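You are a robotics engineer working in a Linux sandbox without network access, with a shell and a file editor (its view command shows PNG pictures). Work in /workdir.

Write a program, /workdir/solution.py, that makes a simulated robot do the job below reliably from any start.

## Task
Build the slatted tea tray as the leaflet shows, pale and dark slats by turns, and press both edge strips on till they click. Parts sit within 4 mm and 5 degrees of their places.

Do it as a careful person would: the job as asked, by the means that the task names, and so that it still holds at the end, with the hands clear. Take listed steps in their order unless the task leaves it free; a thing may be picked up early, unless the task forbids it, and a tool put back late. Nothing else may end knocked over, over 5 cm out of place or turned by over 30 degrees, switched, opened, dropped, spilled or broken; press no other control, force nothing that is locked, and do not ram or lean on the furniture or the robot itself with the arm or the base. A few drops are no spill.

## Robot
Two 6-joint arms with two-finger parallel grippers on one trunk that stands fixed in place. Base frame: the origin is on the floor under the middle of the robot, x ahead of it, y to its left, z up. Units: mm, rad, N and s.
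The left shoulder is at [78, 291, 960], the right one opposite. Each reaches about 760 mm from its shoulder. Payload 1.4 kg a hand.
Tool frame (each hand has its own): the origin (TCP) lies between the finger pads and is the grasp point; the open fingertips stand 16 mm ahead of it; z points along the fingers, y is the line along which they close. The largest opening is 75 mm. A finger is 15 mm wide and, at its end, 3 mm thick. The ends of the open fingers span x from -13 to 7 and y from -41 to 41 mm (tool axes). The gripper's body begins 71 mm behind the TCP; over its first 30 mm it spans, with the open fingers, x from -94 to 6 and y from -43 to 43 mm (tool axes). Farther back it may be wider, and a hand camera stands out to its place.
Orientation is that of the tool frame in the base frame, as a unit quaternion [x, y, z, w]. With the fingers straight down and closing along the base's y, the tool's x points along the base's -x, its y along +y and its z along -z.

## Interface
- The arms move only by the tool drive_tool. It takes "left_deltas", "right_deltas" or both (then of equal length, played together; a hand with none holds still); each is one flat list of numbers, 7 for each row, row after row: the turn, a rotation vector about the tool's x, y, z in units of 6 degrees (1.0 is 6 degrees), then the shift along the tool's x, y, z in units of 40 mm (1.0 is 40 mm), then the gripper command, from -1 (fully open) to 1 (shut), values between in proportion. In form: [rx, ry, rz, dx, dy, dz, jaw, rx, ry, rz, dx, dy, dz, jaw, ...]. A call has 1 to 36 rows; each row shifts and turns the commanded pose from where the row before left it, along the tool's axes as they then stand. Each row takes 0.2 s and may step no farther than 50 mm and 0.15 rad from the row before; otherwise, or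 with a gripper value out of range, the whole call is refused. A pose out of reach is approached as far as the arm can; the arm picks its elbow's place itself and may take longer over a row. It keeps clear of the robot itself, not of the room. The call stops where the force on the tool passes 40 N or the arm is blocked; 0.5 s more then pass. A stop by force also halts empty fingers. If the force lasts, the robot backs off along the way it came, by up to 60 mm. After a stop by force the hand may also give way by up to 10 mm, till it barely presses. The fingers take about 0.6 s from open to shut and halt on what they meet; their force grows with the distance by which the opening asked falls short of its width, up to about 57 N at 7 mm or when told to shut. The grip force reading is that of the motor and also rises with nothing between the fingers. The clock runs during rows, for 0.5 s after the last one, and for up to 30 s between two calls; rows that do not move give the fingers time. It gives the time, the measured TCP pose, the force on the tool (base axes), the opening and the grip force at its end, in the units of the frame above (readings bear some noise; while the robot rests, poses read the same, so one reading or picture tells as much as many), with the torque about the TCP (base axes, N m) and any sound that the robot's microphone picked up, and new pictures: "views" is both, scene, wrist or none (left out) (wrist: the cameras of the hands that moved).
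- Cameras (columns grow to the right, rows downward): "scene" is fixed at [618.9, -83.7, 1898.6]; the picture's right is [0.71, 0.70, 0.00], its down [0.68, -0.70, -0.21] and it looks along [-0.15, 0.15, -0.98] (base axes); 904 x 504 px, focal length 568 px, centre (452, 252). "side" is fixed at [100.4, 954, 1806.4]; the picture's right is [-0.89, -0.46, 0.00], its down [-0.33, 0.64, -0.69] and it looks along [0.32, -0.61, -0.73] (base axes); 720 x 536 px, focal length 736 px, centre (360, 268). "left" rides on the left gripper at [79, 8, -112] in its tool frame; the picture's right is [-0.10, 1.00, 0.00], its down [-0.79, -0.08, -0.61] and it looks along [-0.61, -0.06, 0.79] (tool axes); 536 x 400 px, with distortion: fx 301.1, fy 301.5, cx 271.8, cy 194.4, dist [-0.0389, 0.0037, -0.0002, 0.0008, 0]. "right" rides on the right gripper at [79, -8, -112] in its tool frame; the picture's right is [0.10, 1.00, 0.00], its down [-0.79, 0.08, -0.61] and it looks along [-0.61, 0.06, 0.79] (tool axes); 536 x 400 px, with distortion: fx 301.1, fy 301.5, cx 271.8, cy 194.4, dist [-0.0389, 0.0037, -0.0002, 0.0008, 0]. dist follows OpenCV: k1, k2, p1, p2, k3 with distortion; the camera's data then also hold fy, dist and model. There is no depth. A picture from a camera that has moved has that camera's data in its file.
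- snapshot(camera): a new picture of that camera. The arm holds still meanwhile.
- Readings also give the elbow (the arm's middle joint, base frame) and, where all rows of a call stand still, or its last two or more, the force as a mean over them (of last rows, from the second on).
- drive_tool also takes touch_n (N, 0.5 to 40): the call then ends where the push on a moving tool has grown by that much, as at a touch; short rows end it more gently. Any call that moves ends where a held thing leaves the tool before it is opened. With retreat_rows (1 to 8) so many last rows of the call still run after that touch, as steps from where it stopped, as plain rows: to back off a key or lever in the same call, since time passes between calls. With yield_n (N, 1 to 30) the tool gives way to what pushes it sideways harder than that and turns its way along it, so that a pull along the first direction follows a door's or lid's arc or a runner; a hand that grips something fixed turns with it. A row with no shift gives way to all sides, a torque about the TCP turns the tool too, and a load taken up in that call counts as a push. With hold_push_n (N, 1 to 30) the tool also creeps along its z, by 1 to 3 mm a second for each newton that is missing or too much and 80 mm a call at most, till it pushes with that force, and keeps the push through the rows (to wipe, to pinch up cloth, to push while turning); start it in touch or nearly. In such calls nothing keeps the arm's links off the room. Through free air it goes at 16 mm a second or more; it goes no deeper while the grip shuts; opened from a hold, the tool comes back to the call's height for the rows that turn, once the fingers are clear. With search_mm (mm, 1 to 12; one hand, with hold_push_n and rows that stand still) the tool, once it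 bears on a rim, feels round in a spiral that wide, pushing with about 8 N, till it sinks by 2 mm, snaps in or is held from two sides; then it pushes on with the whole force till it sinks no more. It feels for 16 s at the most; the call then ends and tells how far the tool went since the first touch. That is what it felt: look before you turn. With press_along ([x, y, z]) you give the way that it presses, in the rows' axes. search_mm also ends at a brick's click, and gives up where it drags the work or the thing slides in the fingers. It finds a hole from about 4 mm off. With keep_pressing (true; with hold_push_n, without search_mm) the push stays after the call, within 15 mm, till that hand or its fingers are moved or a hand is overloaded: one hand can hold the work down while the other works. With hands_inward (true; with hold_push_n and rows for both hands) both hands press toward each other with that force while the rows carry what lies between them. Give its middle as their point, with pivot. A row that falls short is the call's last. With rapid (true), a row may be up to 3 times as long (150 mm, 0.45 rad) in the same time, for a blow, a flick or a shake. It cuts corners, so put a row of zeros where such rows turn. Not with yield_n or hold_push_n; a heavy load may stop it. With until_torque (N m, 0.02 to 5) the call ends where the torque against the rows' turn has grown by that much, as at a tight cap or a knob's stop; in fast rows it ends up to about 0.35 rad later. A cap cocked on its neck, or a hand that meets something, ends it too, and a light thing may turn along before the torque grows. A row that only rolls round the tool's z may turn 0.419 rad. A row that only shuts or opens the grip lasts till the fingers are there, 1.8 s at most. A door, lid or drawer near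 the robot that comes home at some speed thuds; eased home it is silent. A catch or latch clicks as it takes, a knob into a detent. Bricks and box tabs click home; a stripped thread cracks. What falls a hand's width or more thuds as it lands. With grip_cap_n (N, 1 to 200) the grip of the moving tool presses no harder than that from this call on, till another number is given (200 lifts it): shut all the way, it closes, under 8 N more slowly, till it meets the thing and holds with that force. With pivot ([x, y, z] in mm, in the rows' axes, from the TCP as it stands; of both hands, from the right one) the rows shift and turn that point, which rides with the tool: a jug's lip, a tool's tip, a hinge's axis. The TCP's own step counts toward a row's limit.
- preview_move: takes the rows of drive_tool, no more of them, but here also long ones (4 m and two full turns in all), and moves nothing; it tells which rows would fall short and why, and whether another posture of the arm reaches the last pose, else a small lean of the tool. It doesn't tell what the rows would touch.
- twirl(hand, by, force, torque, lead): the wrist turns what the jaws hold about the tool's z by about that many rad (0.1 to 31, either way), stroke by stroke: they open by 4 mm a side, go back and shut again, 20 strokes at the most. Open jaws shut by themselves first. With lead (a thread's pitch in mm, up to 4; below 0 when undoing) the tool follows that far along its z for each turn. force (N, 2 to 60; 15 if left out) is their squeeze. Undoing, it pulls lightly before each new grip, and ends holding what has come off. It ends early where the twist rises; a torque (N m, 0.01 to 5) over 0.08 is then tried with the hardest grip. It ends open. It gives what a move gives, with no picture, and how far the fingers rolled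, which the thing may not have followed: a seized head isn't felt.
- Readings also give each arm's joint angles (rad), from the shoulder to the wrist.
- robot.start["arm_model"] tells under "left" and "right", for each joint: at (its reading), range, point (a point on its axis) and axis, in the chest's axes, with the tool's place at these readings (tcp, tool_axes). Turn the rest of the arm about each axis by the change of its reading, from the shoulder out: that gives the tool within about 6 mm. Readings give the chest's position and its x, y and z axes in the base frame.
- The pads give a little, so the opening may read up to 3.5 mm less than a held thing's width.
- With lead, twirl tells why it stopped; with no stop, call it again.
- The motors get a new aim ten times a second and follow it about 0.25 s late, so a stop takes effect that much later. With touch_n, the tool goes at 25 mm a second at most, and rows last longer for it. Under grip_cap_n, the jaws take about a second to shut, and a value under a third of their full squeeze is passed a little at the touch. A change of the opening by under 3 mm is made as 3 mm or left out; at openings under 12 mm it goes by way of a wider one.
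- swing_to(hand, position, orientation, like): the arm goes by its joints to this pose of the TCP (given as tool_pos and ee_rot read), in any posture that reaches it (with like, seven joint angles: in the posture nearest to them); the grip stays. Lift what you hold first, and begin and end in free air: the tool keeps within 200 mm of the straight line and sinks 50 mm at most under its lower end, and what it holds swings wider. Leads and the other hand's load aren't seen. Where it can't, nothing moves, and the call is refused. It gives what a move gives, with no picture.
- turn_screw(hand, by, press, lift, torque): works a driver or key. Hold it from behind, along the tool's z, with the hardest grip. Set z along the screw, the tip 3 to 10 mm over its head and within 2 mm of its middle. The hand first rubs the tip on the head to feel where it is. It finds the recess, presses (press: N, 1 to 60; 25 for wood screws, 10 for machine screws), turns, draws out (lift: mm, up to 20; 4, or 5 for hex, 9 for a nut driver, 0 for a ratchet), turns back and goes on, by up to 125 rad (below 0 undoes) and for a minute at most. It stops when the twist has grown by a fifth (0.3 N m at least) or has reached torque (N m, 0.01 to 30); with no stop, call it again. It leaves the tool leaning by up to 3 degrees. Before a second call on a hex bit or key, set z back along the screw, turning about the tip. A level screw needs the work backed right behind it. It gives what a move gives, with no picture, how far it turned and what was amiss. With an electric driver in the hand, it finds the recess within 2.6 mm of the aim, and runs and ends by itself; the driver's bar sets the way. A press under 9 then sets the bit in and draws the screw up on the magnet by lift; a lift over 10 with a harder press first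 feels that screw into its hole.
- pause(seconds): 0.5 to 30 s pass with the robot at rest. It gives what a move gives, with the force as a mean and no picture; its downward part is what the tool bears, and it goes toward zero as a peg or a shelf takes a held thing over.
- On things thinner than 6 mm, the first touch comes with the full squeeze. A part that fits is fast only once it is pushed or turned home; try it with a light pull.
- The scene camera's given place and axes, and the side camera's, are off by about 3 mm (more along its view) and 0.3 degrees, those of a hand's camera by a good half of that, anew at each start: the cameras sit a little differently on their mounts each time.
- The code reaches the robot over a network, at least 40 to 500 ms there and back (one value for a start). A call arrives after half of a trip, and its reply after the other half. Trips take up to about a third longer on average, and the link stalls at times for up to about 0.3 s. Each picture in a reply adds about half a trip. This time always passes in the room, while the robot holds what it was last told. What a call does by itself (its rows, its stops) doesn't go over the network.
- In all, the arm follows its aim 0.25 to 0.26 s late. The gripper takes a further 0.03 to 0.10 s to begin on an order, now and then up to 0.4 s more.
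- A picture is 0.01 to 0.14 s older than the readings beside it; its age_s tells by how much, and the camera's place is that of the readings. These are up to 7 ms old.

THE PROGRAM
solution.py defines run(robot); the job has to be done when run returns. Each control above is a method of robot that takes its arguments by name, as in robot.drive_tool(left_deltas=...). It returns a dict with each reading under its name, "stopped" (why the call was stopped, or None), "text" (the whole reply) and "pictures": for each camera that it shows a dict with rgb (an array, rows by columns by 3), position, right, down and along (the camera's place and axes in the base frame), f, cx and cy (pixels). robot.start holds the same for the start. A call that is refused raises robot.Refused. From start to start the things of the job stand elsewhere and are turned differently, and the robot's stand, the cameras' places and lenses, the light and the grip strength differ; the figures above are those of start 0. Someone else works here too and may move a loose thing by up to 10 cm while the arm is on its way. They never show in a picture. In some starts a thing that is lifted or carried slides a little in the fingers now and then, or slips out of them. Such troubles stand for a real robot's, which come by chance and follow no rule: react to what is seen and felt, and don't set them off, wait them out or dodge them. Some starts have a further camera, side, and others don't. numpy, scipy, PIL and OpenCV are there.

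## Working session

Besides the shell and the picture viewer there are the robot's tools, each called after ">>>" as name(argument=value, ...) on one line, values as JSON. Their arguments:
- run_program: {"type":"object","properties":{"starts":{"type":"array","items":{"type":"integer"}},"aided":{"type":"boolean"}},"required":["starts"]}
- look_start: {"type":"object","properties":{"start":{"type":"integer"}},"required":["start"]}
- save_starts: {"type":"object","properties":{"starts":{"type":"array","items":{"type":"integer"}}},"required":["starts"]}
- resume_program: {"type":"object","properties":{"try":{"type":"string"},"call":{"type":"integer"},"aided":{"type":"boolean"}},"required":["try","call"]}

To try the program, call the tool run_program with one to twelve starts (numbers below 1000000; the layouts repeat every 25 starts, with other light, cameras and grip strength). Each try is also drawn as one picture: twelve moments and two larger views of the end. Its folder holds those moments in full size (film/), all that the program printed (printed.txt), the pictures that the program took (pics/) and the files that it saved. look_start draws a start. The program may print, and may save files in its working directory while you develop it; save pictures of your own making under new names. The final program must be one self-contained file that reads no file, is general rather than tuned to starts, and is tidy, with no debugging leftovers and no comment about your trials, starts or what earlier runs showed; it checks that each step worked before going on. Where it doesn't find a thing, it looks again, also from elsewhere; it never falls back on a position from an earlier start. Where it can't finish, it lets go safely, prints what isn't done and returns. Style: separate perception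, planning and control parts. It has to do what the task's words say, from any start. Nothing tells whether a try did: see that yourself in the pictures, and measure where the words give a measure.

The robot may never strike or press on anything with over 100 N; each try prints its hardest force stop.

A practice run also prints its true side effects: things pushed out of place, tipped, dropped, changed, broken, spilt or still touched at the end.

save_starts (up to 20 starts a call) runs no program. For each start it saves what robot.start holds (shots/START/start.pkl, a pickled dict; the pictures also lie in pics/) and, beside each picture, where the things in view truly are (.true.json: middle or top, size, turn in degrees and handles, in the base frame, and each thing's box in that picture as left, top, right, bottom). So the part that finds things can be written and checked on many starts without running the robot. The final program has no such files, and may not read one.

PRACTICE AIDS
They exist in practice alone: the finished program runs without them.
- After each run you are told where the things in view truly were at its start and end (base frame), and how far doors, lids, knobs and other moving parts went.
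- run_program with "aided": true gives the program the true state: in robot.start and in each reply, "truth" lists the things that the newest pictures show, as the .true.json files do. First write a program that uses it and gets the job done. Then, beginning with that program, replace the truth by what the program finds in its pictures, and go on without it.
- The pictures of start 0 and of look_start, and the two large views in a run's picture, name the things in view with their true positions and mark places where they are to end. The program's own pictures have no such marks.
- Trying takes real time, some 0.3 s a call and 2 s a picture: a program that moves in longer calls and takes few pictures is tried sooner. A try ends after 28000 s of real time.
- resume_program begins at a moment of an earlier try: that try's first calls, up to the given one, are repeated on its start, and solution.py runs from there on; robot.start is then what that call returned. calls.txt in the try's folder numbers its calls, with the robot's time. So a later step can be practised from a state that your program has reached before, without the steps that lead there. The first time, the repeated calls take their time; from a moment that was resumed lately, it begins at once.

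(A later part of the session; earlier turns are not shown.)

>>> run_program(starts=[151,157,155,161,166,167,168,169,170,171,172,173])

```text
start 151: the program ran to its end; ended at 1762 s after 865 calls; force stops 0; side effects: none; picture: runs/053_start151/film.png
truly, at the start (base frame, mm): tea tray frame middle [568.0, 3.0, 775.0], turned -93.0 degrees; drip pan middle [516.0, 352.0, 751.0], turned 2.0 degrees; notched bearer middle [523.0, 226.0, 750.0], turned -4.0 degrees; notched bearer middle [499.0, 182.0, 750.0], turned -1.0 degrees; pale slat middle [346.0, -309.0, 746.0], turned 74.0 degrees; dark slat middle [572.0, -237.0, 746.0], turned -87.0 degrees; pale slat middle [407.0, -288.0, 746.0], turned -89.0 degrees; dark slat middle [645.0, -276.0, 746.0], turned -91.0 degrees; pale slat middle [455.0, -342.0, 746.0], turned 84.0 degrees; dark slat middle [763.0, -256.0, 746.0], turned 98.0 degrees; pale slat middle [512.0, -244.0, 746.0], turned -98.0 degrees; edge strip middle [353.0, -8.0, 746.0], turned -95.0 degrees; edge strip middle [417.0, -2.0, 746.0], turned -89.0 degrees
truly, at the end (base frame, mm): tea tray frame middle [434.0, -9.0, 775.0], turned -90.0 degrees; drip pan middle [435.0, -8.0, 763.0], turned -90.0 degrees; notched bearer middle [394.0, -10.0, 786.0], turned -90.0 degrees; notched bearer middle [474.0, -9.0, 786.0], turned -90.0 degrees; pale slat middle [434.0, -120.0, 794.0], turned 0.0 degrees; dark slat middle [434.0, -83.0, 794.0], turned -180.0 degrees; pale slat middle [434.0, 28.0, 794.0], turned 0.0 degrees; dark slat middle [433.0, -9.0, 794.0], turned 0.0 degrees; pale slat middle [434.0, -46.0, 794.0], turned 0.0 degrees; dark slat middle [432.0, 65.0, 794.0], turned -180.0 degrees;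 pale slat middle [433.0, 102.0, 794.0], turned -180.0 degrees; edge strip middle [510.0, -8.0, 807.0], turned -90.0 degrees; edge strip middle [358.0, -9.0, 807.0], turned -90.0 degrees; short upright middle [457.0, 540.0, 790.0], turned -90.0 degrees; short upright middle [457.0, 480.0, 790.0], turned -90.0 degrees; short upright middle [457.0, 600.0, 790.0], turned -90.0 degrees
The tray is built.
END cpu 131 wall 2185 12 seated 2 clicked

start 157: the program ran to its end; ended at 1468 s after 742 calls; force stops 0; side effects: none; picture: runs/053_start157/film.png
truly, at the start (base frame, mm): tea tray frame middle [550.0, -53.0, 775.0], turned -89.0 degrees; drip pan middle [481.0, 280.0, 751.0], turned 4.0 degrees; notched bearer middle [518.0, 169.0, 750.0], turned 1.0 degrees; notched bearer middle [468.0, 130.0, 750.0], turned 0.0 degrees; pale slat middle [363.0, -339.0, 746.0], turned -89.0 degrees; dark slat middle [559.0, -329.0, 746.0], turned -89.0 degrees; pale slat middle [411.0, -311.0, 746.0], turned -91.0 degrees; dark slat middle [633.0, -323.0, 746.0], turned -95.0 degrees; pale slat middle [459.0, -353.0, 746.0], turned -87.0 degrees; dark slat middle [719.0, -287.0, 746.0], turned 99.0 degrees; pale slat middle [515.0, -353.0, 746.0], turned -89.0 degrees; edge strip middle [349.0, -51.0, 746.0], turned -87.0 degrees; edge strip middle [421.0, -67.0, 746.0], turned -90.0 degrees
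truly, at the end (base frame, mm): tea tray frame middle [427.0, -49.0, 775.0], turned -92.0 degrees; drip pan middle [429.0, -49.0, 763.0], turned -92.0 degrees; notched bearer middle [387.0, -48.0, 786.0], turned -92.0 degrees; notched bearer middle [467.0, -50.0, 786.0], turned -92.0 degrees; pale slat middle [428.0, -12.0, 794.0], turned -2.0 degrees; dark slat middle [429.0, 25.0, 794.0], turned 178.0 degrees; pale slat middle [426.0, -86.0, 794.0], turned -2.0 degrees; dark slat middle [424.0, -123.0, 794.0], turned 178.0 degrees; pale slat middle [423.0, -160.0, 794.0], turned -1.0 degrees; dark slat middle [426.0, -49.0, 794.0], turned 178.0 degrees; pale slat middle [432.0, 62.0, 794.0], turned -2.0 degrees; edge strip middle [351.0, -47.0, 807.0], turned -92.0 degrees; edge strip middle [503.0, -52.0, 807.0], turned -92.0 degrees; short upright middle [457.0, 430.0, 790.0], turned -90.0 degrees; slotted block middle [505.0, 490.0, 750.0], turned -90.0 degrees; tall upright middle [553.0, 430.0, 826.0], turned -90.0 degrees
The tray is built.
END cpu 135 wall 1788 12 seated 2 clicked

start 155: the program ran to its end; ended at 1109 s after 655 calls; force stops 2, the hardest at 40 N; side effects: none; picture: runs/053_start155/film.png
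truly, at the start (base frame, mm): tea tray frame middle [578.0, 133.0, 775.0], turned -91.0 degrees; drip pan middle [495.0, 497.0, 751.0], turned -4.0 degrees; notched bearer middle [541.0, 377.0, 750.0], turned 3.0 degrees; notched bearer middle [493.0, 337.0, 750.0], turned -1.0 degrees; pale slat middle [352.0, -155.0, 746.0], turned -94.0 degrees; dark slat middle [555.0, -150.0, 746.0], turned -92.0 degrees; pale slat middle [408.0, -135.0, 746.0], turned -94.0 degrees; dark slat middle [604.0, -156.0, 746.0], turned -89.0 degrees; pale slat middle [452.0, -137.0, 746.0], turned -91.0 degrees; dark slat middle [768.0, -133.0, 746.0], turned 100.0 degrees; pale slat middle [507.0, -143.0, 746.0], turned -86.0 degrees; edge strip middle [343.0, 157.0, 746.0], turned -90.0 degrees; edge strip middle [423.0, 156.0, 746.0], turned -90.0 degrees
truly, at the end (base frame, mm): tea tray frame middle [427.0, 131.0, 775.0], turned -90.0 degrees; drip pan middle [429.0, 131.0, 763.0], turned -90.0 degrees; notched bearer middle [468.0, 131.0, 786.0], turned -90.0 degrees; notched bearer middle [387.0, 131.0, 786.0], turned -90.0 degrees; pale slat middle [427.0, 20.0, 794.0], turned 180.0 degrees; dark slat middle [427.0, 57.0, 794.0], turned -180.0 degrees; pale slat middle [426.0, 168.0, 794.0], turned 0.0 degrees; dark slat middle [426.0, 131.0, 794.0], turned -180.0 degrees; pale slat middle [428.0, 242.0, 794.0], turned 0.0 degrees; dark slat middle [426.0, 205.0, 794.0], turned 180.0 degrees; pale slat middle [427.0, 94.0, 794.0], turned 180.0 degrees; edge strip middle [503.0, 131.0, 807.0], turned -90.0 degrees; edge strip middle [351.0, 131.0, 807.0], turned -90.0 degrees; short upright middle [457.0, 630.0, 790.0], turned -90.0 degrees; short upright middle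 [457.0, 690.0, 790.0], turned -90.0 degrees; short upright middle [457.0, 750.0, 790.0], turned -90.0 degrees
Setback: left arm: the edge strip slipped out
Setback: right arm: stopped in row 2 (right hand): the force on the tool passed its limit at 40 N (the readings are from after the stop); the commanded pose is now the measured one
Setback: right arm: stopped in row 2 (right hand): the force on the tool passed its limit at 40 N (the readings are from after the stop); the commanded pose is now the measured one
The tray is built.
END cpu 122 wall 1392 12 seated 2 clicked

start 161: the program ran to its end; ended at 1018 s after 586 calls; force stops 0; side effects: none; picture: runs/053_start161/film.png
truly, at the start (base frame, mm): tea tray frame middle [559.0, 53.0, 775.0], turned 94.0 degrees; drip pan middle [560.0, 390.0, 751.0], turned 176.0 degrees; notched bearer middle [516.0, 278.0, 750.0], turned -4.0 degrees; notched bearer middle [515.0, 235.0, 750.0], turned 0.0 degrees; pale slat middle [356.0, -180.0, 746.0], turned -89.0 degrees; dark slat middle [559.0, -240.0, 746.0], turned -92.0 degrees; pale slat middle [411.0, -238.0, 746.0], turned -88.0 degrees; dark slat middle [608.0, -215.0, 746.0], turned -89.0 degrees; pale slat middle [458.0, -204.0, 746.0], turned -92.0 degrees; dark slat middle [672.0, -262.0, 746.0], turned 102.0 degrees; pale slat middle [507.0, -194.0, 746.0], turned -95.0 degrees; edge strip middle [364.0, 66.0, 746.0], turned 90.0 degrees; edge strip middle [411.0, 45.0, 746.0], turned -90.0 degrees; short upright middle [457.0, 530.0, 790.0], turned -90.0 degrees
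truly, at the end (base frame, mm): tea tray frame middle [426.0, 47.0, 775.0], turned 91.0 degrees; drip pan middle [427.0, 48.0, 763.0], turned 91.0 degrees; notched bearer middle [386.0, 47.0, 786.0], turned -89.0 degrees; notched bearer middle [466.0, 48.0, 786.0], turned -89.0 degrees; pale slat middle [426.0, -63.0, 794.0], turned -179.0 degrees; dark slat middle [425.0, -26.0, 794.0], turned -179.0 degrees; pale slat middle [424.0, 84.0, 794.0], turned -179.0 degrees; dark slat middle [425.0, 48.0, 794.0], turned 1.0 degrees; pale slat middle [424.0, 158.0, 794.0], turned -179.0 degrees; dark slat middle [426.0, 121.0, 794.0], turned 0.0 degrees; pale slat middle [425.0, 11.0, 794.0], turned -179.0 degrees; edge strip middle [502.0, 48.0, 807.0], turned 91.0 degrees; edge strip middle [350.0, 47.0, 807.0], turned -89.0 degrees; short upright middle [457.0, 530.0, 790.0], turned -90.0 degrees; short upright middle [457.0, 590.0, 790.0], turned -90.0 degrees; short upright middle [457.0, 650.0, 790.0], turned -90.0 degrees
The tray is built.
END cpu 112 wall 1318 12 seated 2 clicked

start 166: the program ran to its end; ended at 862 s after 541 calls; force stops 0; side effects: none; picture: runs/053_start166/film.png
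truly, at the start (base frame, mm): tea tray frame middle [554.0, 51.0, 775.0], turned -90.0 degrees; drip pan middle [489.0, 390.0, 751.0], turned 7.0 degrees; notched bearer middle [475.0, 268.0, 750.0], turned 2.0 degrees; notched bearer middle [515.0, 235.0, 750.0], turned 0.0 degrees; pale slat middle [340.0, -177.0, 746.0], turned -109.0 degrees; dark slat middle [557.0, -234.0, 746.0], turned -90.0 degrees; pale slat middle [407.0, -276.0, 746.0], turned -90.0 degrees; dark slat middle [665.0, -177.0, 746.0], turned 142.0 degrees; pale slat middle [453.0, -191.0, 746.0], turned -90.0 degrees; dark slat middle [720.0, -312.0, 746.0], turned 44.0 degrees; pale slat middle [498.0, -213.0, 746.0], turned -94.0 degrees; edge strip middle [335.0, 78.0, 746.0], turned -91.0 degrees; edge strip middle [388.0, 61.0, 746.0], turned -87.0 degrees
truly, at the end (base frame, mm): tea tray frame middle [432.0, 48.0, 775.0], turned -90.0 degrees; drip pan middle [434.0, 48.0, 763.0], turned -90.0 degrees; notched bearer middle [472.0, 48.0, 786.0], turned -90.0 degrees; notched bearer middle [392.0, 47.0, 786.0], turned -90.0 degrees; pale slat middle [430.0, 84.0, 794.0], turned -180.0 degrees; dark slat middle [431.0, -26.0, 794.0], turned 0.0 degrees; pale slat middle [431.0, -63.0, 794.0], turned 1.0 degrees; dark slat middle [430.0, 47.0, 794.0], turned -180.0 degrees; pale slat middle [431.0, 158.0, 794.0], turned -180.0 degrees; dark slat middle [430.0, 122.0, 794.0], turned 0.0 degrees; pale slat middle [431.0, 11.0, 794.0], turned -180.0 degrees; edge strip middle [508.0, 48.0, 807.0], turned -90.0 degrees; edge strip middle [356.0, 47.0, 807.0], turned -90.0 degrees; short upright middle [457.0, 530.0, 790.0], turned -90.0 degrees; short upright middle [457.0, 590.0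, 790.0], turned -90.0 degrees; short upright middle [457.0, 650.0, 790.0], turned -90.0 degrees
The tray is built.
END cpu 112 wall 1157 12 seated 2 clicked

start 167: the program ran to its end; ended at 1319 s after 647 calls; force stops 0; side effects: none; picture: runs/053_start167/film.png
truly, at the start (base frame, mm): tea tray frame middle [569.0, -87.0, 775.0], turned -93.0 degrees; drip pan middle [487.0, 303.0, 751.0], turned 1.0 degrees; notched bearer middle [461.0, 187.0, 750.0], turned -3.0 degrees; notched bearer middle [529.0, 136.0, 750.0], turned 2.0 degrees; pale slat middle [348.0, -353.0, 746.0], turned -88.0 degrees; dark slat middle [580.0, -343.0, 746.0], turned -97.0 degrees; pale slat middle [404.0, -346.0, 746.0], turned -86.0 degrees; dark slat middle [637.0, -331.0, 746.0], turned 88.0 degrees; pale slat middle [457.0, -334.0, 746.0], turned -90.0 degrees; dark slat middle [782.0, -374.0, 746.0], turned 21.0 degrees; pale slat middle [499.0, -336.0, 746.0], turned -88.0 degrees; edge strip middle [348.0, -77.0, 746.0], turned -88.0 degrees; edge strip middle [420.0, -50.0, 746.0], turned -83.0 degrees; short upright middle [457.0, 430.0, 790.0], turned -90.0 degrees; short upright middle [457.0, 490.0, 790.0], turned -90.0 degrees; short upright middle [457.0, 550.0, 790.0], turned -90.0 degrees
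truly, at the end (base frame, mm): tea tray frame middle [421.0, -47.0, 775.0], turned -89.0 degrees; drip pan middle [423.0, -48.0, 763.0], turned -89.0 degrees; notched bearer middle [380.0, -48.0, 786.0], turned -89.0 degrees; notched bearer middle [461.0, -48.0, 786.0], turned -89.0 degrees; pale slat middle [420.0, -85.0, 794.0], turned 1.0 degrees; dark slat middle [423.0, -122.0, 794.0], turned -180.0 degrees; pale slat middle [421.0, -159.0, 794.0], turned 0.0 degrees; dark slat middle [419.0, -48.0, 794.0], turned -180.0 degrees; pale slat middle [418.0, 63.0, 794.0], turned 0.0 degrees; dark slat middle [419.0, 26.0, 794.0], turned 0.0 degrees; pale slat middle [419.0, -11.0, 794.0], turned 1.0 degrees; edge strip middle [497.0, -47.0, 807.0], turned -89.0 degrees; edge strip middle [345.0, -48.0, 807.0], turned -89.0 degrees; short upright middle [457.0, 490.0, 790.0], turned -90.0 degrees; short upright middle [457.0, 550.0, 790.0], turned -90.0 degrees; short upright middle [457.0, 430.0, 790.0], turned -90.0 degrees
The tray is built.
END cpu 115 wall 1528 12 seated 2 clicked

start 168: the program ran to its end; ended at 1520 s after 669 calls; force stops 0; side effects: none; picture: runs/053_start168/film.png
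truly, at the start (base frame, mm): tea tray frame middle [543.0, 148.0, 775.0], turned -91.0 degrees; drip pan middle [454.0, 504.0, 751.0], turned 0.0 degrees; notched bearer middle [520.0, 399.0, 750.0], turned 1.0 degrees; notched bearer middle [555.0, 341.0, 750.0], turned -8.0 degrees; pale slat middle [337.0, -125.0, 746.0], turned -63.0 degrees; dark slat middle [550.0, -165.0, 746.0], turned -89.0 degrees; pale slat middle [407.0, -138.0, 746.0], turned -89.0 degrees; dark slat middle [609.0, -134.0, 746.0], turned -94.0 degrees; pale slat middle [453.0, -147.0, 746.0], turned -87.0 degrees; dark slat middle [686.0, -50.0, 746.0], turned -75.0 degrees; pale slat middle [497.0, -142.0, 746.0], turned -88.0 degrees; edge strip middle [343.0, 117.0, 746.0], turned -95.0 degrees; edge strip middle [411.0, 145.0, 746.0], turned -90.0 degrees
truly, at the end (base frame, mm): tea tray frame middle [426.0, 125.0, 775.0], turned -91.0 degrees; drip pan middle [428.0, 126.0, 763.0], turned -91.0 degrees; notched bearer middle [386.0, 125.0, 786.0], turned -91.0 degrees; notched bearer middle [467.0, 124.0, 786.0], turned -91.0 degrees; pale slat middle [424.0, 14.0, 794.0], turned -1.0 degrees; dark slat middle [550.0, -165.0, 746.0], turned -89.0 degrees; pale slat middle [449.0, -249.0, 746.0], turned 180.0 degrees; dark slat middle [609.0, -134.0, 746.0], turned -94.0 degrees; pale slat middle [453.0, -147.0, 746.0], turned -87.0 degrees; dark slat middle [686.0, -50.0, 746.0], turned -75.0 degrees; pale slat middle [497.0, -142.0, 746.0], turned -88.0 degrees; edge strip middle [467.0, 504.0, 746.0], turned 0.0 degrees; edge strip middle [485.0, 451.0, 746.0], turned 0.0 degrees; short upright middle [457.0, 630.0, 790.0], turned -90.0 degrees; short upright middle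 [457.0, 690.0, 790.0], turned -90.0 degrees; short upright middle [457.0, 750.0, 790.0], turned -90.0 degrees
Setback: the frame is not where it was
Setback: the frame is not where it was
Setback: the frame is not where it was
Setback: the frame is not where it was
Setback: the frame is not where it was
Setback: the frame is not where it was
Setback: the frame is not where it was
Setback: the frame is not where it was
Setback: the frame is not where it was
Setback: the frame is not where it was
Setback: the frame is not where it was
Setback: the frame is not where it was
Setback: the frame is not where it was
Not done: 3 x pale slat not in place; 3 x dark slat not in place; 2 x edge strip not in place
END cpu 162 wall 1612 4 seated 0 clicked

start 169: the program ran to its end; ended at 989 s after 651 calls; force stops 0; side effects: none; picture: runs/053_start169/film.png
truly, at the start (base frame, mm): tea tray frame middle [586.0, 83.0, 775.0], turned -98.0 degrees; drip pan middle [498.0, 433.0, 751.0], turned 5.0 degrees; notched bearer middle [491.0, 325.0, 750.0], turned 0.0 degrees; notched bearer middle [507.0, 286.0, 750.0], turned -3.0 degrees; pale slat middle [345.0, -226.0, 746.0], turned 77.0 degrees; dark slat middle [556.0, -230.0, 746.0], turned -84.0 degrees; pale slat middle [407.0, -211.0, 746.0], turned -91.0 degrees; dark slat middle [639.0, -218.0, 746.0], turned -82.0 degrees; pale slat middle [450.0, -203.0, 746.0], turned -89.0 degrees; dark slat middle [752.0, -222.0, 746.0], turned -164.0 degrees; pale slat middle [507.0, -180.0, 746.0], turned -91.0 degrees; edge strip middle [349.0, 86.0, 746.0], turned -97.0 degrees; edge strip middle [431.0, 104.0, 746.0], turned 89.0 degrees; short upright middle [457.0, 580.0, 790.0], turned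 -90.0 degrees; tall upright middle [553.0, 580.0, 826.0], turned -90.0 degrees
truly, at the end (base frame, mm): tea tray frame middle [446.0, 90.0, 775.0], turned -90.0 degrees; drip pan middle [448.0, 90.0, 763.0], turned -90.0 degrees; notched bearer middle [487.0, 90.0, 786.0], turned -90.0 degrees; notched bearer middle [407.0, 90.0, 786.0], turned -90.0 degrees; pale slat middle [444.0, 200.0, 794.0], turned 0.0 degrees; dark slat middle [446.0, 16.0, 794.0], turned 0.0 degrees; pale slat middle [447.0, -21.0, 794.0], turned -180.0 degrees; dark slat middle [446.0, 90.0, 794.0], turned -180.0 degrees; pale slat middle [446.0, 53.0, 794.0], turned -180.0 degrees; dark slat middle [445.0, 163.0, 794.0], turned -180.0 degrees; pale slat middle [446.0, 126.0, 794.0], turned -180.0 degrees; edge strip middle [522.0, 91.0, 807.0], turned -90.0 degrees; edge strip middle [370.0, 90.0, 807.0], turned 90.0 degrees; short upright middle [457.0, 580.0, 790.0], turned -90.0 degrees; short upright middle [457.0, 640.0, 790.0], turned -90.0 degrees; short upright middle [457.0, 700.0, 790.0], turned -90.0 degrees
Setback: the frame is not where it was
The tray is built.
END cpu 125 wall 1310 12 seated 2 clicked

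start 170: the program ran to its end; ended at 1899 s after 913 calls; force stops 0; side effects: tt strip0 on the floor; picture: runs/053_start170/film.png
truly, at the start (base frame, mm): tea tray frame middle [643.0, 108.0, 775.0], turned -93.0 degrees; drip pan middle [544.0, 447.0, 751.0], turned 3.0 degrees; notched bearer middle [506.0, 338.0, 750.0], turned 0.0 degrees; notched bearer middle [513.0, 294.0, 750.0], turned -4.0 degrees; pale slat middle [383.0, -209.0, 746.0], turned -93.0 degrees; dark slat middle [579.0, -210.0, 746.0], turned -106.0 degrees; pale slat middle [462.0, -214.0, 746.0], turned -88.0 degrees; dark slat middle [688.0, -171.0, 746.0], turned -96.0 degrees; pale slat middle [507.0, -184.0, 746.0], turned -90.0 degrees; dark slat middle [770.0, -226.0, 746.0], turned 93.0 degrees; pale slat middle [563.0, -85.0, 746.0], turned 2.0 degrees; edge strip middle [389.0, 73.0, 746.0], turned -88.0 degrees; edge strip middle [463.0, 95.0, 746.0], turned -89.0 degrees
truly, at the end (base frame, mm): tea tray frame middle [447.0, 102.0, 775.0], turned -89.0 degrees; drip pan middle [449.0, 103.0, 763.0], turned -90.0 degrees; notched bearer middle [407.0, 102.0, 786.0], turned -89.0 degrees; notched bearer middle [487.0, 103.0, 786.0], turned -89.0 degrees; pale slat middle [447.0, -9.0, 794.0], turned -179.0 degrees; dark slat middle [447.0, 28.0, 794.0], turned -179.0 degrees; pale slat middle [447.0, 65.0, 794.0], turned -179.0 degrees; dark slat middle [446.0, 103.0, 794.0], turned -179.0 degrees; pale slat middle [447.0, 139.0, 794.0], turned -179.0 degrees; dark slat middle [446.0, 176.0, 794.0], turned -180.0 degrees; pale slat middle [447.0, 213.0, 794.0], turned 1.0 degrees; edge strip middle [403.0, 116.0, 6.0], turned -66.0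 degrees; edge strip middle [371.0, 101.0, 807.0], turned -89.0 degrees; short upright middle [507.0, 580.0, 790.0], turned -90.0 degrees; short upright middle [507.0, 640.0, 790.0], turned -90.0 degrees; short upright middle [507.0, 700.0, 790.0], turned -90.0 degrees
Setback: left arm: the edge strip slipped out
Setback: one edge strip is not to be seen
Setback: one edge strip is not to be seen
Setback: one edge strip is not to be seen
Setback: one edge strip is not to be seen
Setback: one edge strip is not to be seen
Setback: one edge strip is not to be seen
Setback: one edge strip is not to be seen
Setback: one edge strip is not to be seen
Setback: one edge strip is not to be seen
Setback: one edge strip is not to be seen
Setback: one edge strip is not to be seen
Setback: one edge strip is not to be seen
Not done: 1 x edge strip not in place
END cpu 326 wall 1997 11 seated 1 clicked

start 171: the program ran to its end; ended at 1101 s after 617 calls; force stops 0; side effects: none; picture: runs/053_start171/film.png
truly, at the start (base frame, mm): tea tray frame middle [551.0, 47.0, 775.0], turned -85.0 degrees; drip pan middle [493.0, 392.0, 751.0], turned -5.0 degrees; notched bearer middle [509.0, 268.0, 750.0], turned -2.0 degrees; notched bearer middle [515.0, 235.0, 750.0], turned 0.0 degrees; pale slat middle [335.0, -219.0, 746.0], turned -67.0 degrees; dark slat middle [566.0, -228.0, 746.0], turned -76.0 degrees; pale slat middle [406.0, -232.0, 746.0], turned -88.0 degrees; dark slat middle [650.0, -249.0, 746.0], turned 97.0 degrees; pale slat middle [457.0, -280.0, 746.0], turned -87.0 degrees; dark slat middle [764.0, -219.0, 746.0], turned 98.0 degrees; pale slat middle [505.0, -260.0, 746.0], turned -94.0 degrees; edge strip middle [340.0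, 57.0, 746.0], turned -90.0 degrees; edge strip middle [403.0, 62.0, 746.0], turned -90.0 degrees
truly, at the end (base frame, mm): tea tray frame middle [423.0, 39.0, 775.0], turned -90.0 degrees; drip pan middle [425.0, 38.0, 763.0], turned -90.0 degrees; notched bearer middle [383.0, 38.0, 786.0], turned -90.0 degrees; notched bearer middle [464.0, 39.0, 786.0], turned -90.0 degrees; pale slat middle [423.0, 150.0, 794.0], turned 1.0 degrees; dark slat middle [422.0, -35.0, 794.0], turned 0.0 degrees; pale slat middle [425.0, -72.0, 794.0], turned 0.0 degrees; dark slat middle [422.0, 39.0, 794.0], turned -180.0 degrees; pale slat middle [423.0, 76.0, 794.0], turned 0.0 degrees; dark slat middle [424.0, 112.0, 794.0], turned -180.0 degrees; pale slat middle [422.0, 2.0, 794.0], turned -180.0 degrees; edge strip middle [499.0, 39.0, 807.0], turned -90.0 degrees; edge strip middle [347.0, 39.0, 807.0], turned -90.0 degrees; short upright middle [457.0, 530.0, 790.0], turned -90.0 degrees; short upright middle [457.0, 590.0, 790.0], turned -90.0 degrees; short upright middle [457.0, 650.0, 790.0], turned -90.0 degrees
The tray is built.
END cpu 112 wall 1460 12 seated 2 clicked

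start 172: the program ran to its end; ended at 1073 s after 651 calls; force stops 0; side effects: none; picture: runs/053_start172/film.png
truly, at the start (base frame, mm): tea tray frame middle [572.0, 61.0, 775.0], turned -90.0 degrees; drip pan middle [462.0, 394.0, 751.0], turned 5.0 degrees; notched bearer middle [521.0, 287.0, 750.0], turned -1.0 degrees; notched bearer middle [529.0, 242.0, 750.0], turned 2.0 degrees; pale slat middle [333.0, -220.0, 746.0], turned -97.0 degrees; dark slat middle [554.0, -219.0, 746.0], turned -88.0 degrees; pale slat middle [397.0, -255.0, 746.0], turned -84.0 degrees; dark slat middle [645.0, -155.0, 746.0], turned 140.0 degrees; pale slat middle [454.0, -230.0, 746.0], turned -93.0 degrees; dark slat middle [795.0, -273.0, 746.0], turned 83.0 degrees; pale slat middle [500.0, -255.0, 746.0], turned 87.0 degrees; edge strip middle [337.0, 33.0, 746.0], turned -94.0 degrees; edge strip middle [421.0, 17.0, 746.0], turned -101.0 degrees
truly, at the end (base frame, mm): tea tray frame middle [425.0, 51.0, 775.0], turned -90.0 degrees; drip pan middle [425.0, 52.0, 763.0], turned -90.0 degrees; notched bearer middle [384.0, 51.0, 786.0], turned -90.0 degrees; notched bearer middle [465.0, 51.0, 786.0], turned -90.0 degrees; pale slat middle [423.0, -60.0, 794.0], turned 179.0 degrees; dark slat middle [423.0, -23.0, 794.0], turned 0.0 degrees; pale slat middle [423.0, 14.0, 794.0], turned -1.0 degrees; dark slat middle [424.0, 51.0, 794.0], turned -180.0 degrees; pale slat middle [424.0, 162.0, 794.0], turned 180.0 degrees; dark slat middle [424.0, 125.0, 794.0], turned 0.0 degrees; pale slat middle [425.0, 88.0, 794.0], turned -1.0 degrees; edge strip middle [501.0, 51.0, 807.0], turned -90.0 degrees; edge strip middle [349.0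, 52.0, 807.0], turned -90.0 degrees; short upright middle [457.0, 530.0, 790.0], turned -90.0 degrees; short upright middle [457.0, 590.0, 790.0], turned -90.0 degrees; short upright middle [457.0, 650.0, 790.0], turned -90.0 degrees
Setback: the pale slat is not where it was
The tray is built.
END cpu 130 wall 1354 12 seated 2 clicked

start 173: the program ran to its end; ended at 1102 s after 643 calls; force stops 0; side effects: none; picture: runs/053_start173/film.png
truly, at the start (base frame, mm): tea tray frame middle [568.0, 89.0, 775.0], turned -98.0 degrees; drip pan middle [576.0, 436.0, 751.0], turned 2.0 degrees; notched bearer middle [565.0, 330.0, 750.0], turned -179.0 degrees; notched bearer middle [548.0, 289.0, 750.0], turned 0.0 degrees; pale slat middle [349.0, -174.0, 746.0], turned -104.0 degrees; dark slat middle [558.0, -205.0, 746.0], turned -86.0 degrees; pale slat middle [410.0, -203.0, 746.0], turned -91.0 degrees; dark slat middle [607.0, -177.0, 746.0], turned -91.0 degrees; pale slat middle [464.0, -180.0, 746.0], turned -88.0 degrees; dark slat middle [725.0, -179.0, 746.0], turned -28.0 degrees; pale slat middle [507.0, -180.0, 746.0], turned -91.0 degrees; edge strip middle [349.0, 167.0, 746.0], turned -92.0 degrees; edge strip middle [408.0, 111.0, 746.0], turned -89.0 degrees; short upright middle [457.0, 580.0, 790.0], turned -90.0 degrees; short upright middle [457.0, 640.0, 790.0], turned -90.0 degrees; tall upright middle [553.0, 580.0, 826.0], turned -90.0 degrees
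truly, at the end (base frame, mm): tea tray frame middle [420.0, 60.0, 775.0], turned -90.0 degrees; drip pan middle [419.0, 61.0, 763.0], turned -90.0 degrees; notched bearer middle [380.0, 59.0, 786.0], turned 90.0 degrees; notched bearer middle [460.0, 60.0, 786.0], turned -90.0 degrees; pale slat middle [419.0, 23.0, 794.0], turned -180.0 degrees; dark slat middle [419.0, -14.0, 794.0], turned 0.0 degrees; pale slat middle [419.0, -51.0, 794.0], turned -179.0 degrees; dark slat middle [420.0, 60.0, 794.0], turned 0.0 degrees; pale slat middle [419.0, 97.0, 794.0], turned -180.0 degrees; dark slat middle [421.0, 134.0, 794.0], turned 0.0 degrees; pale slat middle [420.0, 170.0, 794.0], turned -180.0 degrees; edge strip middle [344.0, 60.0, 807.0], turned -90.0 degrees; edge strip middle [496.0, 60.0, 807.0], turned -90.0 degrees; short upright middle [457.0, 580.0, 790.0], turned -90.0 degrees; short upright middle [457.0, 640.0, 790.0], turned -90.0 degrees; short upright middle [457.0, 700.0, 790.0], turned -90.0 degrees
Setback: left arm: the edge strip slipped out
The tray is built.
END cpu 118 wall 1409 12 seated 2 clicked
```

```bash
cd /workdir; python3 dev/summ.py 053_start168 | head -30 | cut -c1-170; python3 dev/summ.py 053_start170 | tail -42 | head -22 | cut -c1-170
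```

```text
== 053_start168
L1 survey | 75s c10 in0 w0 lk1-6 
L20 pan(456 508|0) left off0 p10 ->(545 150 752|-90) pl0 | 32s c9 in0 w0 lk7-10  !the frame is not where it was
L36 recover | 40s c13 in0 w0 lk11-12 
L55 pan(462 507|0) left off0 p10 ->(546 151 752|-90) pl0 | 37s c9 in0 w0 lk13-16  !the frame is not where it was
L71 recover | 40s c13 in0 w0 lk17-18 
L90 pan(469 507|0) left off0 p10 ->(546 151 752|-90) pl0 | 82s c25 in1 w2 lk19-25  seat[1.7 1.4 -2.5 1.7 1.2 -1.3]
L127 strip(413 145|-89) left off0 p5 ->(490 454|0) plNone | 40s c15 in0 w0 lk26-29 
L149 strip(344 117|84) left off0 p15 ->(472 508|0) plNone | 52s c18 in0 w0 lk30-33 
L174 pull_frame (418 129|90) | 28s c10 in0 w0 lk34-35 
L187 bearer(557 344|-7) left off0 p10 ->(468 125 775|-90) pl0 | 86s c32 in1 w1 lk36-43 
L232 bearer(521 402|0) left off0 p10 ->(388 128 775|-90) pl1 | 61s c22 in1 w0 lk44-49 
L264 pale slat(340 -124|-63) left off0 p10 ->(427 16 788|-0) pl0 | 69s c21 in1 w0 lk50-55 
L295 pale slat(409 -136|-88) right off0 p20 ->(428 90 788|-0) pl1 | 45s c11 in0 w0 lk56-59  FAILED58 FAILED59 !the frame is not where it was
L313 recover | 43s c12 in0 w0 lk60-61 
L332 pale slat(452 -249|-0) right off7 p20 ->(429 90 788|-0) pl1 | 35s c9 in0 w0 lk62-65  FAILED64 FAILED65 !the frame is not where it was
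L348 recover | 41s c11 in0 w0 lk66-67 
L366 pale slat(451 -248|-0) right off0 p20 ->(429 89 788|-0) pl1 | 37s c11 in0 w0 lk68-71  FAILED70 FAILED71 !the frame is not where it was
L384 recover | 42s c12 in0 w0 lk72-73 
L403 pale slat(449 -249|-0) right off0 p20 ->(429 89 788|-0) pl1 | 35s c9 in0 w0 lk74-77  FAILED76 SLID [2 0. -1] [-0. 3 0] 1s FAILED77 !the frame is not where it was
L420 recover | 42s c12 in0 w0 lk78-79 
L439 pale slat(452 -249|-0) right off0 p20 ->(429 89 788|-0) pl1 | 36s c10 in0 w0 lk80-83  FAILED82 SLID [2 -0. -0] [0. 2 0] 1s FAILED83 !the frame is not where it was
L457 recover | 41s c11 in0 w0 lk84-85 
L475 pale slat(452 -249|-0) right off0 p20 ->(429 89 788|-0) pl1 | 35s c9 in0 w0 lk86-89  SLID [2 0 -1] [-0 2 0] 1s FAILED88 FAILED89 !the frame is not where it was
L492 recover | 41s c11 in0 w0 lk90-91 
L510 pale slat(452 -249|0) right off0 p20 ->(429 89 788|-0) pl1 | 35s c9 in0 w0 lk92-95  SLID [3. 0. -0] [0. 2 0] 1s FAILED94 SLID [-1 -0 -5] [0. -2 0] 1s FAILED95 !the f
L528 recover | 42s c12 in0 w0 lk96-97 
L547 pale slat(451 -249|-0) right off0 p20 ->(429 89 788|-0) pl1 | 35s c9 in0 w0 lk98-101  FAILED100 SLID [1 -0. -0] [-0 4 0] 1s FAILED101 !the frame is not where it was
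L564 recover | 43s c12 in0 w0 lk102-103 
L583 pale slat(452 -249|-0) right off0 p20 ->(429 89 788|-0) pl1 | 37s c11 in0 w0 lk104-107  FAILED106 FAILED107 !the frame is not where it was
== 053_start170
L1 survey | 67s c10 in0 w0 lk1-6 
L20 strip(392 72|-88) left off0 p10 ->(370 109|-90) plNone | 29s c13 in0 w0 lk7-10 
L40 strip(466 95|-88) left off0 p10 ->(420 108|-90) plNone | 24s c13 in0 w0 lk11-14 
L60 pull_frame (554 97|90) | 19s c10 in0 w0 lk15-16 
L73 pan(547 447|3) left off0 p30 ->(563 103 752|-88) pl0 | 53s c25 in1 w0 lk17-23  seat[1.6 1.5 -2.8 1.6 1. -0.5]
L108 strip(420 107|-90) left off0 p15 ->(508 436|15) plNone | 28s c12 in0 w0 lk24-27 
L127 bearer(508 339|0) left off0 p10 ->(523 102 775|-88) pl1 | 37s c19 in1 w0 lk28-33 
L156 strip(371 109|-90) left off0 p15 ->(562 346|0) plNone | 16s c7 in0 w0 lk34-35  !left arm: the edge strip slipped out
L169 recover | 75s c14 in0 w0 lk36-41  THUD, THUD
L199 pull_frame (447 105|90) | 24s c11 in0 w0 lk42-43 
L213 bearer(515 294|-4) left off0 p10 ->(490 102 775|-89) pl0 | 45s c21 in1 w0 lk44-49 
L244 pale slat(384 -209|87) right off0 p10 ->(450 -8 788|0) pl0 | 41s c18 in1 w0 lk50-55 
L272 pale slat(464 -214|-88) right off7 p20 ->(450 65 788|0) pl1 | 45s c21 in1 w0 lk56-61 
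L303 pale slat(509 -184|-89) right off0 p15 ->(418 -176|-30) plNone | 37s c16 in0 w0 lk62-65 
L326 pale slat(418 -176|-29) left off0 p30 ->(450 139 788|0) pl2 | 51s c21 in1 w0 lk66-71 
L357 pale slat(565 -84 739|2) right off-17 p25 ->(418 -176|-30) plNone | 31s c19 in0 w0 lk72-75 
L383 pale slat(420 -176|-30) left off0 p30 ->(449 213 788|0) pl3 | 50s c19 in1 w0 lk76-81 
L412 dark slat(582 -210|74) right off7 p20 ->(451 28 788|0) pl0 | 48s c24 in1 w0 lk82-87 
L447 hook dark slat(691 -171 739|84) push right [704 -176. 757] [94 3 -36] by [-129 -6 -0.] | 99s c20 in0 w0 lk88-95 
L485 dark slat(571 -175|85) right off0 p30 ->(450 102 788|0) pl1 | 53s c23 in1 w1 lk96-101 
L520 hook dark slat(774 -226|-86) push right [779 -226 752] [85 8 -60] by [-129 -10 -0.] | 102s c20 in0 w0 lk102-109 
```

```bash
cd /workdir; cat src/f_world.py
```

```text
# ======================================================================================
# Perception: what is known of the parts and the hands
# ======================================================================================

LOST, LOOSE, HELD, SEATED = "lost", "loose", "held", "seated"


def lying(shift, turn_deg):
    """The spread of a part that lies flat."""
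    return spread((shift, shift, 0.05), (0.02, 0.02, turn_deg))


USUAL_SPREAD = {LOOSE: lying(0.8, 0.5), HELD: spread((0.4, 0.1, 0.3), (0.2, 0.4, 0.1)),
                SEATED: spread((0.6, 0.4, 0.3), (0.4, 0.2, 0.2))}
NEW_GRIP_SPREAD = spread((1.2, 1.2, 0.8), (1.0, 1.0, 0.6))
NEW_SEAT_SPREAD = spread((1.5, 1.0, 2.0), (1.5, 1.0, 0.7))
SLID_GRIP_SPREAD = spread((4.0, 0.3, 4.0), (0.6, 4.0, 0.3))


class Part(Body):
    def __init__(self, kind):
        super().__init__(kind.shape, Node(pose()))
        self.kind, self.state, self.sigma = kind, LOST, None
        self.place = None           # its number among the kind's places, once it is seated
        self.match = None           # the share of its edges found in the last look, if it was in view
        self.maybe_unmoved = False  # it is lost, but no picture has shown it gone
        self.sought_afresh = False  # it has been lost once, so a survey vouches for its place
        self.confirmed = False      # it was seen in its place after it was let go
        self.clicked = False
        self.vain_presses = 0       # with the whole force, since it was seated

    def put(self, state, where, sigma, parent=None):
        self.state, self.sigma, self.node.parent = state, sigma, parent
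        self.node.expect(where if parent is None else inverse(parent.pose) @ where, sigma)

    def lose(self):
        """It is no longer known where the part is; its pose is where it was last."""
        self.maybe_unmoved, self.sought_afresh, self.place = self.state == LOOSE, True, None
        self.put(LOST, self.pose, None)

    def footprint(self, where=None):
        return fill_hull(transform(self.pose if where is None else where, self.shape.bounds.corners))


class Hand:
    def __init__(self, name, start):
        self.name, self.side = name, 1 if name == "left" else -1
        self.kinematics = Kinematics(start["arm_model"][name], np.array(start["chest position"]))
        reading = self.reading_in(start)
        self.calibration = Calibration(self.kinematics, reading)
        self.opening = start[name + "_opening"]
        self.node = Node(reading)
        self.mount = inverse(reading) @ camera_pose(start["pictures"][name])
        self.camera = Node(self.mount, parent=self.node)
        self.load, self.first_grip, self.grip_is_new = None, None, False

    def reading_in(self, reply):
        return pose(reply[self.name + "_tool_pos"], Rotation.from_quat(reply[self.name + "_ee_rot"]).as_matrix())

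    def note(self, reading):
        self.calibration.follow(reading)
        self.node.local = self.calibration.true_pose(reading)

    @property
    def reading(self):
        return self.calibration.reading

    @property
    def pose(self):
        return self.node.pose

    def take_load(self, part):
        """The fingers have shut on a part, which they centre and square."""
        held = inverse(self.pose) @ part.pose
        along, across = unit(held[:3, 0] * (1, 0, 1)), np.array([0, np.sign(held[1, 1]), 0])
        held = pose(held[:3, 3] * (1, 0, 1), np.c_[along, across, np.cross(along, across)])
        part.put(HELD, self.pose @ held, NEW_GRIP_SPREAD, self.node)
        self.load, self.first_grip, self.grip_is_new = part, inverse(held), True

    def laying(self, where):
        """The tool's pose that lays the load at a pose. If it has tilted in the fingers, the table rights it."""
        tool = where @ self.first_grip
        return shifted(tool, (where - tool @ self.load.node.local)[:3, 3] * (1, 1, 0))

    def load_tilt(self):
        """How far the load has turned in the fingers since they shut on it."""
        return np.linalg.norm(rotation_vector((self.first_grip @ self.load.node.local)[:3, :3]))

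    def drop_load(self):
        self.load.lose()
        self.load = None

    def _move_tool(self, shift):
        """The fingers lie by this shift from where they were thought to, as seen from the camera."""
        for node in [self.camera] + ([self.load.node] if self.load else []):
            node.local = pose(-shift) @ node.local
        self.calibration.move_tool(shift)
        self.note(self.reading)

    def centre_on_load(self):
        """A held part lies midway between the pads, which tells how far aside the camera truly sits."""
        aside = inverse(self.load.node.local)[1, 3] * -self.load.node.local[1, 1]
        self._move_tool(np.array([0, 0.6 * aside, 0]))
        self.grip_is_new = False

    def outline(self):
        """Points all over the hand and its load, in the tool frame."""
        if not self.load:
            return hand_points(0)
        points = np.vstack([self.load.shape.bounds.corners, self.load.shape.points[::7]])
        return np.vstack([hand_points(0), transform(self.load.node.local, points)])

    def tips_height(self):
        return transform(self.pose, hand_points(0))[:, 2].min() - TABLE_Z

    def tips_on_table(self):
        """The fingertips touch the table, which tells how far ahead of the camera they truly are."""
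        self._move_tool(np.array([0, 0, 0.6 * np.clip(self.tips_height() + 0.7, -3, 3)]))

    def room(self, tool):
        """How much the arm has to spare at a true pose: in reach, and between its camera and the trunk."""
        reading = self.calibration.reading_for(tool, 2)
        from_trunk = np.max(np.abs((reading @ self.mount)[:2, 3]) - TRUNK_REACH)
        return min(self.kinematics.solve(reading)[1], from_trunk)


class World:
    LEAST_POINTS = 14
    GOOD_MATCH, FAIR_MATCH = 0.55, 0.45

    def __init__(self, start):
        self.hands = [Hand(name, start) for name in ("left", "right")]
        self.parts = [Part(kind) for kind in KINDS for _ in range(kind.count)]
        self.frame = self.parts[0]
        self.cameras = {name: Node(camera_pose(picture), spread((3, 3, 5), 0.3))
                        for name, picture in start["pictures"].items() if name in ("scene", "side")}
        self.overview = self.table = self.ground = None
        self.foreign = np.ones(GRID.shape[:2], bool)

    def other(self, hand):
        return next(each for each in self.hands if each is not hand)

    def those(self, state, kind=None):
        return [part for part in self.parts if part.state == state and kind in (None, part.kind)]

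    def known(self):
        unknown = (LOST, SEATED) if self.frame.state == LOST else (LOST,)
        return [part for part in self.parts if part.state not in unknown]

    def _screens(self, viewer):
        return [body for hand in self.hands for body in hand_bodies(hand.node, hand.opening, hand is viewer)]

    def fixed_view(self, name, picture):
        return View(picture, self.cameras[name], self._screens(None), self.ground)

    def hand_view(self, hand, picture):
        return View(picture, hand.camera, self._screens(hand), self.ground)

    def free_distance(self, ignore=(), reserved=False):
        """For each cell of the table, the distance to the nearest thing on it or reserved cell."""
        taken = self.foreign | reserved
        for part in self.those(LOOSE):
            if part not in ignore:
                taken |= part.footprint()
        for part in self.those(LOST):
            taken |= grown(part.footprint(), 60)
        return distance_inside(~taken)

    def survey(self, views):
        """Notes which parts the views show gone, and then seeks all lost parts in them."""
        for view in views if self.known() else ():
            top = self._aligned(view)
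            for part in self.parts:
                if (part.state == LOOSE or part.state == LOST and part.maybe_unmoved) and top.shows_gone(part):
                    part.lose()
                    part.maybe_unmoved = False
        self.seek(views)

    def seek(self, views):
        for view in views:
            if view.node is self.cameras["scene"]:
                self.overview = TopView(view)
                self.table = self.overview.table_top() if self.table is None else self.table
            if self.those(LOST):
                self._find_lost(self._aligned(view))
            self._map_table()

    def _aligned(self, view):
        """The view from above, with a fixed camera's place corrected by the parts that are known."""
        if view.node.parent is None:
            fit([view], self.known(), self.known(), [view.node], ((9, 6), (4, 2)))
        return TopView(view)

    def _find_lost(self, top):
        fresh = []
        for kind in KINDS:
            lost = self.those(LOST, kind)
            materials = (WALNUT, PALE, BLACK) if kind is FRAME and self.those(SEATED) else (kind.material,)
            found = top.find(kind, len(lost), self.known(), self.table, materials) if lost else ()
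            for part, where in zip(lost, found):
                yaw = yaw_of(part.pose) + wrap(yaw_of(where) - yaw_of(part.pose), np.pi)
                part.put(LOOSE, flat_pose(*where[:3, 3], yaw), lying(5, 3))
                fresh.append(part)
        if fresh:
            fit([top.view], self.known(), self.known(), [part.node for part in fresh], ((6, 4), (3, 2)))
        for part in fresh:
            part.sigma = lying(2, 1.5)

    def _map_table(self):
        """What the last overview shows on the table besides the kit's parts is foreign."""
        top = self.overview
        explained = np.any([grown(top.silhouette(part, 0.0), 12) for part in self.known()] + [top.bare], axis=0)
        self.foreign &= grown(distance_inside(~explained & (distance_inside(self.table) > 12)) > 5, 8)
        self.ground = (distance_inside(self.table) > 6) & ~self.foreign

    def trust_unmoved(self):
        """Parts that are found nowhere else, and that no view shows gone, still lie where they lay."""
        for part in self.those(LOST):
            if part.maybe_unmoved:
                part.put(LOOSE, part.pose, lying(3, 2))

    def look(self, pictures, lengthwise=None):
        """Fits the hands and the parts to the hand cameras' pictures. Tells whether they fitted."""
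        parts = self.known()
        before = {part: part.node.local for part in parts}
        for part in parts:
            part.node.expect(part.node.local, part.sigma)
        views = {hand: self.hand_view(hand, picture) for hand, picture in pictures.items()}
        for hand in views:
            hand.calibration.expect(hand.node)
        for hand, view in views.items():
            self._aim_roughly(hand, view)
        nodes = [hand.node for hand in views] + [part.node for part in parts]
        outlines = fit(views.values(), parts, parts, nodes, ((10, 6), (4, 2.5)))
        if lengthwise:
            shift = length_search(lengthwise, [each for each in outlines if each.body is lengthwise])
            if shift:
                lengthwise.node.expect(lengthwise.node.local @ pose((shift, 0, 0)), lengthwise.sigma)
        for hand in views:
            if hand.load:
                self._follow_slide(hand.load, views.values())
        outlines = fit(views.values(), parts, parts, nodes, ((2.5, 2),))
        fitted = self._accept(views, outlines, before)
        if fitted and lengthwise and self._slid_along(lengthwise, views.values()):
            lengthwise.match = 0.0
        return fitted

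    def _slid_along(self, part, views):
        """Whether a loose part has been moved along its length, which leaves its long edges where they were."""
        if part.state != LOOSE or part.sought_afresh:
            return False
        others = [other for other in self.those(LOOSE) if other is not part]
        return any(abs(TopView(view, others + [part]).lengthwise_miss(part, part.kind.material, others)) > 14
                   for view in views)

    def _follow_slide(self, part, views):
        """Moves a held part in the plane of the pads, if the pictures clearly fit better that way."""
        node = part.node
        prior, grip = node.mean, node.local

        def trial(start, sigma, reaches):
            node.expect(start, sigma)
            outlines = fit(views, [part], self.known(), [node], reaches)
            return self._match(outlines) or 0.0, support_of(outlines)[0], node.local

        match, found, _ = trial(grip, part.sigma, ((2,),))
        pads, trials = pose(TIP * 0.7), []
        for turn, out in itertools.product(sorted(range(-28, 29, 4), key=abs), (0, 6)) if match < 0.7 else ():
            start = pads @ step_pose(np.array([0, 0, out, 0, turn * DEG, 0])) @ inverse(pads) @ grip
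            trials.append(trial(start, SLID_GRIP_SPREAD, ((12, 8), (5, 2))))
        trials = [each for each in trials if each[1] > found]
        best, _, slid = max(trials, key=lambda each: each[0], default=(0.0, 0.0, None))
        if best > max(match + 0.15, self.GOOD_MATCH):
            node.expect(slid, NEW_GRIP_SPREAD)
        else:
            node.expect(prior, part.sigma)
            node.local = grip

    def _aim_roughly(self, hand, view):
        """Turns a hand whose pose is still vague till the picture roughly fits."""
        sigma = np.sqrt(np.diag(hand.node.covariance))
        reach = min(2.5 * np.hypot(sigma[:3].max() / 170, sigma[3:].max()), 10 * DEG)
        parts = self.known()
        outlines = outlines_of([view], [part for part in parts if part.state != HELD], parts)
        if reach > 2 * DEG and sum(map(len, outlines)) > self.LEAST_POINTS:
            steps = int(min(2.5 * sigma[3:].max() / (2 * DEG), 3))
            turn = slide_search(view, outlines, reach, np.arange(-steps, steps + 1) * 2 * DEG)
            hand.node.local = hand.camera.pose @ turn @ inverse(hand.camera.local)

    def _match(self, outlines):
        found, count = support_of(outlines)
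        return found / count if count >= self.LEAST_POINTS else None

    def _accept(self, views, outlines, before):
        """Keeps what fitted well; the other parts go back to where they were thought to be before."""
        fitted = True
        for hand, view in views.items():
            match = self._match([each for each in outlines if each.view is view and each.body.state != HELD])
            if match is not None and match > self.FAIR_MATCH:
                hand.calibration.learn(hand.node)
            else:
                hand.node.local, fitted = hand.node.mean, False
        for part in self.known():
            part.match = self._match([each for each in outlines if part.node in each.body.node.chain()])
            if fitted and self.sees(part):
                seen = np.sqrt(np.diag(part.node.covariance))
                part.sigma = np.maximum(seen, USUAL_SPREAD[part.state])
            else:
                part.node.local = before[part]
        for hand in views:
            if fitted and hand.load and hand.grip_is_new and self.sees(hand.load):
                hand.centre_on_load()
        return fitted

    def sees(self, part):
        """Whether the last look found a part. Shadows hide many edges of one that is held or in the frame."""
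        return part.match is not None and part.match > (self.GOOD_MATCH if part.state == LOOSE else self.FAIR_MATCH)
```

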